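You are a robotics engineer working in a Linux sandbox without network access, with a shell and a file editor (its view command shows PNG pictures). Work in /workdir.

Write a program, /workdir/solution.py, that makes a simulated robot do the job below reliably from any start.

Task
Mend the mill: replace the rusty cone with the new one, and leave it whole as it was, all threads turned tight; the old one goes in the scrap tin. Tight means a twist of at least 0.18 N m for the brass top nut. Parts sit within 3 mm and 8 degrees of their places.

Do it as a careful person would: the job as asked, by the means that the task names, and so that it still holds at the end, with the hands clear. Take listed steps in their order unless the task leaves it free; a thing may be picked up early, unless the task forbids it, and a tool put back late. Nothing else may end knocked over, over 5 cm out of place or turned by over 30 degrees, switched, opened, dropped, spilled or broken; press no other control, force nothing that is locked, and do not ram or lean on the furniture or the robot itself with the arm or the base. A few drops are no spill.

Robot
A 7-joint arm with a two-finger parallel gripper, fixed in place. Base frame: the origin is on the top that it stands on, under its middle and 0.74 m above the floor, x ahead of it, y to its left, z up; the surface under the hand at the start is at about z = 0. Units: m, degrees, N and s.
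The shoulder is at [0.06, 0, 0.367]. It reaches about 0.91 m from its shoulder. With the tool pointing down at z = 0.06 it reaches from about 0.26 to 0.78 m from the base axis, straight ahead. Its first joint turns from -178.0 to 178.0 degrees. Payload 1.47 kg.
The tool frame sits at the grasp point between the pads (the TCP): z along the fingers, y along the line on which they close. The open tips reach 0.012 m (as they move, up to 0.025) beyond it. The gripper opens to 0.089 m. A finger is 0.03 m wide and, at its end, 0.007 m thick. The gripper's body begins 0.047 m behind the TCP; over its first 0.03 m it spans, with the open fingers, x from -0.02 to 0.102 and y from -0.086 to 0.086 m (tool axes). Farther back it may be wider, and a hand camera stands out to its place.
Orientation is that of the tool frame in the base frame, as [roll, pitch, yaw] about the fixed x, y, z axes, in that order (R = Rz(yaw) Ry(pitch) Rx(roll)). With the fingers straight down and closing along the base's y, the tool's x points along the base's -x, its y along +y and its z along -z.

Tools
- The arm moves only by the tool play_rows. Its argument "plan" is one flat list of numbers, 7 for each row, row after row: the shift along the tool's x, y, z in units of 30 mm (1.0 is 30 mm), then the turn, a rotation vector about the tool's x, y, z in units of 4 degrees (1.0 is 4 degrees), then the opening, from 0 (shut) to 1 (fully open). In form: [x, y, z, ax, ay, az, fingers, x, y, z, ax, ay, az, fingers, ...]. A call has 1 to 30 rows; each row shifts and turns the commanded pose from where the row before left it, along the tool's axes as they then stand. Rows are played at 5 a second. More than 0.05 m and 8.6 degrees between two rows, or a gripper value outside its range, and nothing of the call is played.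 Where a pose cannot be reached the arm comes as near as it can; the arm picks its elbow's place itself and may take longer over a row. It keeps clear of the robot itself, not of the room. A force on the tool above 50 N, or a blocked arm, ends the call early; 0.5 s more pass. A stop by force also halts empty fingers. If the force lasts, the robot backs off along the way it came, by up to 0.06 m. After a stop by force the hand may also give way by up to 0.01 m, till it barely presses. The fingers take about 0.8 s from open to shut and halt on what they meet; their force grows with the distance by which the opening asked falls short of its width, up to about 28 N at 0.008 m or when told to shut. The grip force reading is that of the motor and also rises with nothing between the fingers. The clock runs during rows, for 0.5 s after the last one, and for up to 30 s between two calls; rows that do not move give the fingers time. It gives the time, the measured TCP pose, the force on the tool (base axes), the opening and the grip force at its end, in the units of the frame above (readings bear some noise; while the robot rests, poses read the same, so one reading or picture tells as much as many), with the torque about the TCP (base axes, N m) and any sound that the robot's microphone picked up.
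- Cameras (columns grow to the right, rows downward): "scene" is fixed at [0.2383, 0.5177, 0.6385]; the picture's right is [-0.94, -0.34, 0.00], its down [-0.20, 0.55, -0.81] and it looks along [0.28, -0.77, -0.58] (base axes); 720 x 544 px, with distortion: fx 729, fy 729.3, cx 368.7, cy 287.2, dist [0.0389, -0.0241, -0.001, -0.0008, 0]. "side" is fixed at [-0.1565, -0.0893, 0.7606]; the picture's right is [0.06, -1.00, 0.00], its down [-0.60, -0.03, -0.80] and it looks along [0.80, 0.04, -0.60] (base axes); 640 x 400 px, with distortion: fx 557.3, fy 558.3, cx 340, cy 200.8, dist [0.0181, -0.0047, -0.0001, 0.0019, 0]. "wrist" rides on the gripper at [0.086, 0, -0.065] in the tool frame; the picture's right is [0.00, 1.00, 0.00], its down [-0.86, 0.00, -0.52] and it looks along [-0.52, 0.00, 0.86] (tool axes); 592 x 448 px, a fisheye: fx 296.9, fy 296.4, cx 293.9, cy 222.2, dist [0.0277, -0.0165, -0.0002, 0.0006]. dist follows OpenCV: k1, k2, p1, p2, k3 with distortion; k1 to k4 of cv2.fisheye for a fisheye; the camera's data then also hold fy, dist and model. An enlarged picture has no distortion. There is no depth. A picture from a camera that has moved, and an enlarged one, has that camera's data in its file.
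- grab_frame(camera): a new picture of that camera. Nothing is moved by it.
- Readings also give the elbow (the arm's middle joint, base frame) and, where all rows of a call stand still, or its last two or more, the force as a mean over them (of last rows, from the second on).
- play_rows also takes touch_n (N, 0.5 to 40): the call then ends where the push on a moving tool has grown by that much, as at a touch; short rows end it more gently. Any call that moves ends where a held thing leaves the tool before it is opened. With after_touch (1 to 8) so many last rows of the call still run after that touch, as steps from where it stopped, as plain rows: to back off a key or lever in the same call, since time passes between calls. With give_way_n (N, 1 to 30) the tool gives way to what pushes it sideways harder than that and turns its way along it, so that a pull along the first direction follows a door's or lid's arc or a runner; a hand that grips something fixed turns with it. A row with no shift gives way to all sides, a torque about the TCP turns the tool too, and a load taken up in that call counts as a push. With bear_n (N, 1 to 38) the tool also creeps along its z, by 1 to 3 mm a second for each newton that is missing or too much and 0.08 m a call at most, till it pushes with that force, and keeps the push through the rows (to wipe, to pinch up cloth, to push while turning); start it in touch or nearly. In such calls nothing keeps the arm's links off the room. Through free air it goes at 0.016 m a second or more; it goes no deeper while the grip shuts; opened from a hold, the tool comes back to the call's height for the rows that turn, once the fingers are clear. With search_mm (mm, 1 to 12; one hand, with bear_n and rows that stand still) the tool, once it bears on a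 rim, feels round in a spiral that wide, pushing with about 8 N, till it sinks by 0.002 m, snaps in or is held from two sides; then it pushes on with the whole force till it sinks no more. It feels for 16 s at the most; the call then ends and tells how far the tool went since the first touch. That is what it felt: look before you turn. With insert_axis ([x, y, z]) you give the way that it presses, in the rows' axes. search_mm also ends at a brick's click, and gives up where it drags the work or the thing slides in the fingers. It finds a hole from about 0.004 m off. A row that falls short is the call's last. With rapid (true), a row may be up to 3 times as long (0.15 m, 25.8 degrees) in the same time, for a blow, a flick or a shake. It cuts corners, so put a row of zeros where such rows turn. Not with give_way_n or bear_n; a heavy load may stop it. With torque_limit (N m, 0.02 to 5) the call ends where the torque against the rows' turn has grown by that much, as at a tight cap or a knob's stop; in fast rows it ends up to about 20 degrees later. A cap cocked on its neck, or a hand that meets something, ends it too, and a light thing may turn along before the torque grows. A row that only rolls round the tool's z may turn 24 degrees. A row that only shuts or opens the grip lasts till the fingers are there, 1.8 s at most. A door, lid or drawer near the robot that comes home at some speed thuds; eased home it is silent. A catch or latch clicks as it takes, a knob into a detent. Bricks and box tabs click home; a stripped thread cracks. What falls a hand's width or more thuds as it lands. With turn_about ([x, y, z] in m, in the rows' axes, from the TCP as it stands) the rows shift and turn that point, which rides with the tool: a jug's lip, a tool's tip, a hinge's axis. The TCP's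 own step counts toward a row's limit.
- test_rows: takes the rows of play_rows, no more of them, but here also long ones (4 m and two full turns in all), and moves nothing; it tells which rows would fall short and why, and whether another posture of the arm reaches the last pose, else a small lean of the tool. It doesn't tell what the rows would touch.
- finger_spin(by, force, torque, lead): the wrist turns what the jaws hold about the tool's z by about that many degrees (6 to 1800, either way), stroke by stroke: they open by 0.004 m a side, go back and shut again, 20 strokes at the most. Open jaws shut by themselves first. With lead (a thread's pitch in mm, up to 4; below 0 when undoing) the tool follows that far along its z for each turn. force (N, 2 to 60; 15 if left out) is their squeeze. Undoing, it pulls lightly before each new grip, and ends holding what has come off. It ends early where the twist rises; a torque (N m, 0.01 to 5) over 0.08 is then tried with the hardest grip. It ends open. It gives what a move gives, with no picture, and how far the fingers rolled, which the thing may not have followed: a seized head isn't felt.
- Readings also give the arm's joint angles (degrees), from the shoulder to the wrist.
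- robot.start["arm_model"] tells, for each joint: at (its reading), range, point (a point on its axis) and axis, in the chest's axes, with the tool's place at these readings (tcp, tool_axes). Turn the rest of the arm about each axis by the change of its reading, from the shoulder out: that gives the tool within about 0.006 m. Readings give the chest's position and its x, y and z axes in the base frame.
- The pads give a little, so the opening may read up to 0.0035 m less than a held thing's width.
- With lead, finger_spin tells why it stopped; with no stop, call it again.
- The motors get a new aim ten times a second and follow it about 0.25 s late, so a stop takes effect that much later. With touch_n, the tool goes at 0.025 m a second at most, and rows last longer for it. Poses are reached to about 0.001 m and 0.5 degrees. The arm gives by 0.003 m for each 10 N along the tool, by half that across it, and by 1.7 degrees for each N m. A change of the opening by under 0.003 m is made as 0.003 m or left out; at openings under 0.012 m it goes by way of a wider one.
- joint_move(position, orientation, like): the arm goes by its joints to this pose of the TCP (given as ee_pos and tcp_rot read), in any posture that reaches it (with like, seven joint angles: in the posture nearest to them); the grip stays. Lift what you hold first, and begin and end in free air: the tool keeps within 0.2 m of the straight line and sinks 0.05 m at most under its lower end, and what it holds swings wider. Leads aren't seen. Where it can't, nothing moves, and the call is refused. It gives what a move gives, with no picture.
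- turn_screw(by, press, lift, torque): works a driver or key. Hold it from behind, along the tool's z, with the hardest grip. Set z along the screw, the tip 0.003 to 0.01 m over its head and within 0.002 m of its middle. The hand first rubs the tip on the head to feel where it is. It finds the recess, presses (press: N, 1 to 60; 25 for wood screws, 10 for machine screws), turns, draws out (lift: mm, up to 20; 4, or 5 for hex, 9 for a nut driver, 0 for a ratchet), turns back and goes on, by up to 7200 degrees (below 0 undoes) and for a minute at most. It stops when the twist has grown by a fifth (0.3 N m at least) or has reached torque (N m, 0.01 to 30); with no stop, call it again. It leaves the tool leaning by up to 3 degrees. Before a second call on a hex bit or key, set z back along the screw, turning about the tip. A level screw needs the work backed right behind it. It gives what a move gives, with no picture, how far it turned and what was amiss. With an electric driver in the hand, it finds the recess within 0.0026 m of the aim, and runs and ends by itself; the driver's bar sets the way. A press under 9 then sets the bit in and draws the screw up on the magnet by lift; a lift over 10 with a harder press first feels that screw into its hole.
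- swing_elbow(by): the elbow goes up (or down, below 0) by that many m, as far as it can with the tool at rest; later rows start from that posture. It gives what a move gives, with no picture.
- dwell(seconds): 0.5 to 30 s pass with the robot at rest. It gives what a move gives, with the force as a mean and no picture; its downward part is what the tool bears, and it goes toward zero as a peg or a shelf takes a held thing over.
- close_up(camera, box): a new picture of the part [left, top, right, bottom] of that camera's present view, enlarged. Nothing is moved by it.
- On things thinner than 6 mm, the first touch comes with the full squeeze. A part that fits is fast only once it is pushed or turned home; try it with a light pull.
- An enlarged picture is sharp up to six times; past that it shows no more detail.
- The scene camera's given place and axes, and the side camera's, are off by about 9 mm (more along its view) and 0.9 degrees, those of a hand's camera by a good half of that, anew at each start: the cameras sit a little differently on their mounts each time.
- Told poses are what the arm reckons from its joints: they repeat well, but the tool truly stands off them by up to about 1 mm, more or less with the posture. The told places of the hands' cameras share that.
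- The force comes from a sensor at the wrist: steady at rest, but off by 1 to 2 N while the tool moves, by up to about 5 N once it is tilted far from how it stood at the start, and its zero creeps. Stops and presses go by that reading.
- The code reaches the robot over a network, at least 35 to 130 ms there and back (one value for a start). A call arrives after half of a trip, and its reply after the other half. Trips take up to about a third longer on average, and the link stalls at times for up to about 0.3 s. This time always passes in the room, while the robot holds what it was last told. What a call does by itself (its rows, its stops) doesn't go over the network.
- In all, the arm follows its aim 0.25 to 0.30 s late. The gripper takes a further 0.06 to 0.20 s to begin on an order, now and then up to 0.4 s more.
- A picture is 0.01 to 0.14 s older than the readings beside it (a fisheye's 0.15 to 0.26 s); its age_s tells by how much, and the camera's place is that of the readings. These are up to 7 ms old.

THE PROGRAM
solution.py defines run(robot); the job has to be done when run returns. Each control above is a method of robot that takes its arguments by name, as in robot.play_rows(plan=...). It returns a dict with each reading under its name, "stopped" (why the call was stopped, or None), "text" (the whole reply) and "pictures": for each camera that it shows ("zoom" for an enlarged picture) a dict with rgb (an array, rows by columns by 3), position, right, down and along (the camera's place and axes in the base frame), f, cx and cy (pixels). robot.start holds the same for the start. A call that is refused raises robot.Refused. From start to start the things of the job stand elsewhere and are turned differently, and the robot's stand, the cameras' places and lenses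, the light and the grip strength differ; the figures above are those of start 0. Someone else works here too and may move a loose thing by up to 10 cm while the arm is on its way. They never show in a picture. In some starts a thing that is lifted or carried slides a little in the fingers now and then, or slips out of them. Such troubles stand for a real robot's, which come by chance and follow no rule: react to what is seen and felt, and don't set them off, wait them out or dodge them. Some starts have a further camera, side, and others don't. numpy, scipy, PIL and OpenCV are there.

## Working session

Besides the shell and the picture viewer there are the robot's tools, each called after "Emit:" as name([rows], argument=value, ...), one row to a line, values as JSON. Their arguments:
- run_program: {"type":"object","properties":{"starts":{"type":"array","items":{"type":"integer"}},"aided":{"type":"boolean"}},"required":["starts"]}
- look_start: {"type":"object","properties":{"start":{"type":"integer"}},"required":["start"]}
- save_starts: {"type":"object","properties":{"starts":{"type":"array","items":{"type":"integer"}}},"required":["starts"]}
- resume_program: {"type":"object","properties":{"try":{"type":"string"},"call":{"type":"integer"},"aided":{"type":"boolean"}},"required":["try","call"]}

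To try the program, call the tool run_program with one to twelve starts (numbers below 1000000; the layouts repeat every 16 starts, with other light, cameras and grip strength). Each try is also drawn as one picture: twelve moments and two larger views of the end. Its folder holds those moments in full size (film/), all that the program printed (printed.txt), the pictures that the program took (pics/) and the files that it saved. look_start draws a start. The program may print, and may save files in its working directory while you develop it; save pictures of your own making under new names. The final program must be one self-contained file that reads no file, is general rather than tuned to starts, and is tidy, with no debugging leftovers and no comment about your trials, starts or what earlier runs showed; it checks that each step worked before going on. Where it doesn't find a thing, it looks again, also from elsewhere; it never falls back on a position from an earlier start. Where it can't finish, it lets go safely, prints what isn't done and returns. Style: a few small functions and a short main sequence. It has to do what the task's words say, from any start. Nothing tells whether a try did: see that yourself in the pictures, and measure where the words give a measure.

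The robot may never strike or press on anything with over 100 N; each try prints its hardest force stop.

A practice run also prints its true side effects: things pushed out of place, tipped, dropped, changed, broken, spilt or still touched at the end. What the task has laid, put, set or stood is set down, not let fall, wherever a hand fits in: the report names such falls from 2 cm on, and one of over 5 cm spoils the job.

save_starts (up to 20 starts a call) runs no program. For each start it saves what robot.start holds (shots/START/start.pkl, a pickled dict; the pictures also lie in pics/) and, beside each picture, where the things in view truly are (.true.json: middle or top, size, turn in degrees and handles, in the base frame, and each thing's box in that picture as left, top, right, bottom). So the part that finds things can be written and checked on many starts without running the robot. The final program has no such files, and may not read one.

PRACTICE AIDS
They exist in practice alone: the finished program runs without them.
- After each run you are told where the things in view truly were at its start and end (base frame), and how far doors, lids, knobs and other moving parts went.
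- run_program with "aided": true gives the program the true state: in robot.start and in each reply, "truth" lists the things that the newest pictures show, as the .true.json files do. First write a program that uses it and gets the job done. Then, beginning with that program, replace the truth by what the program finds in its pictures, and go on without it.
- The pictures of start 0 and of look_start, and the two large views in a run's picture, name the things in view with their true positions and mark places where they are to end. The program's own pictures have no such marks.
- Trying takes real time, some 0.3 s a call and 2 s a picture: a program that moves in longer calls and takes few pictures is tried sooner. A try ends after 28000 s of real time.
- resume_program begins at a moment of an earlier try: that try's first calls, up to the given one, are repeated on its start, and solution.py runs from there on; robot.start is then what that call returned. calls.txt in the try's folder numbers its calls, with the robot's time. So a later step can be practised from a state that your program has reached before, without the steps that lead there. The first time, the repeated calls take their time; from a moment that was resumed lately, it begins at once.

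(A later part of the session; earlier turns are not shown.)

```bash
cd /workdir && cmp solution.py runs/030_start117/solution.py && cmp solution.py runs/029_start106/solution.py && echo "solution.py is the version tried"; grep -cE 'truth|open\(|pickle|_t\(' solution.py; for r in runs/029_* runs/030_*; do echo "$(basename $r) slips=$(grep -c slipped $r/printed.txt) other=$(grep -vc slipped $r/printed.txt)"; done
python3 - <<'E'
import cv2,glob,numpy as np
ims=[]
for r in sorted(glob.glob('/workdir/runs/029_*')+glob.glob('/workdir/runs/030_*')):
    f=sorted(glob.glob(r+'/pics/*.png'))
    z=[p for p in f if 'zoom' in p]
    im=cv2.resize(cv2.imread(z[-4]),(300,300),interpolation=cv2.INTER_AREA); t=cv2.resize(cv2.imread(z[-2]),(100,100),interpolation=cv2.INTER_AREA)
    im[-100:,-100:]=t; cv2.putText(im,r[-3:],(5,22),0,0.8,(0,255,0),2); ims.append(im)
cv2.imwrite('/workdir/tmp/final_ends.png',np.vstack([np.hstack(ims[i:i+4]) for i in range(0,12,4)]))
E
```

```text
solution.py is the version tried
0
029_start106 slips=0 other=0
029_start107 slips=0 other=0
029_start108 slips=2 other=0
029_start109 slips=0 other=0
029_start110 slips=0 other=0
029_start111 slips=0 other=0
030_start112 slips=2 other=0
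030_start113 slips=3 other=0
030_start114 slips=0 other=0
030_start115 slips=4 other=0
030_start116 slips=0 other=0
030_start117 slips=0 other=0
```

View /workdir/tmp/final_ends.png

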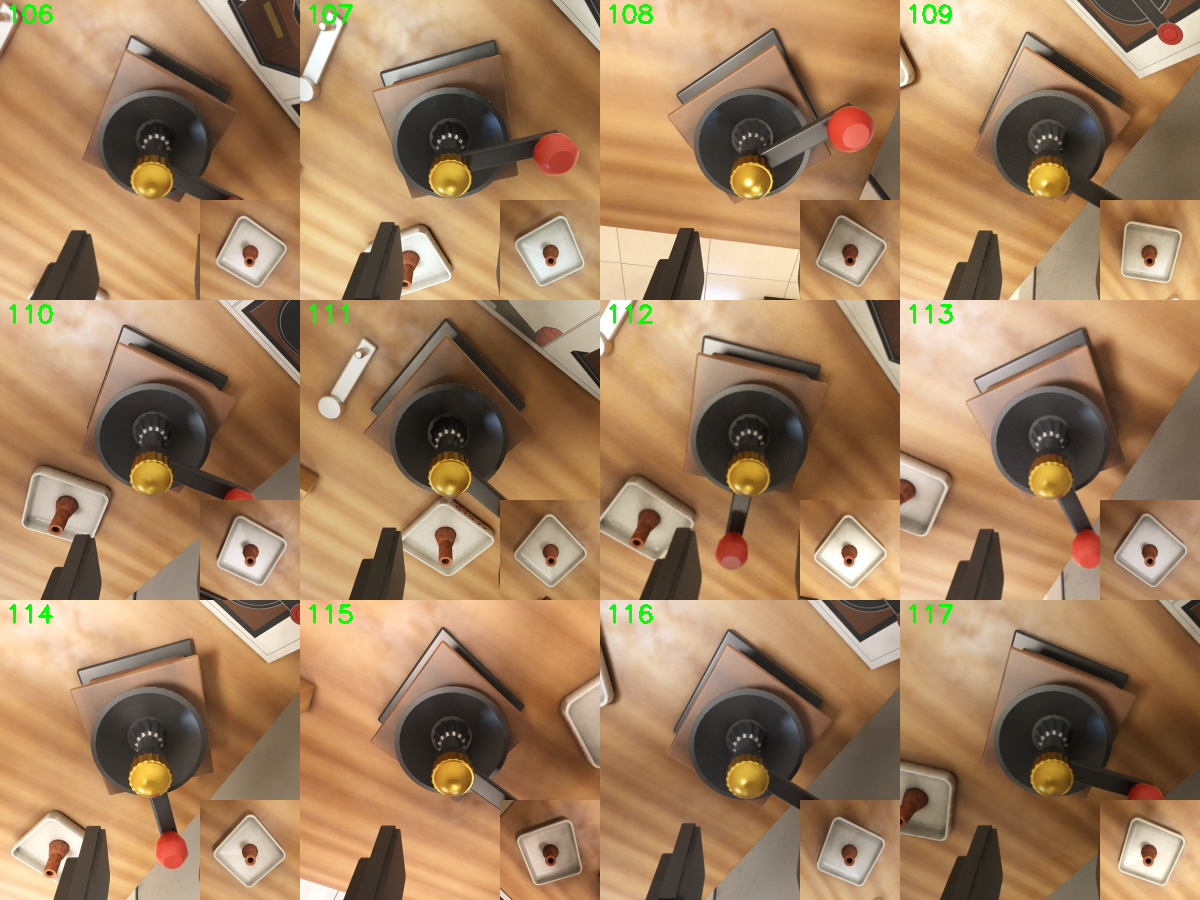

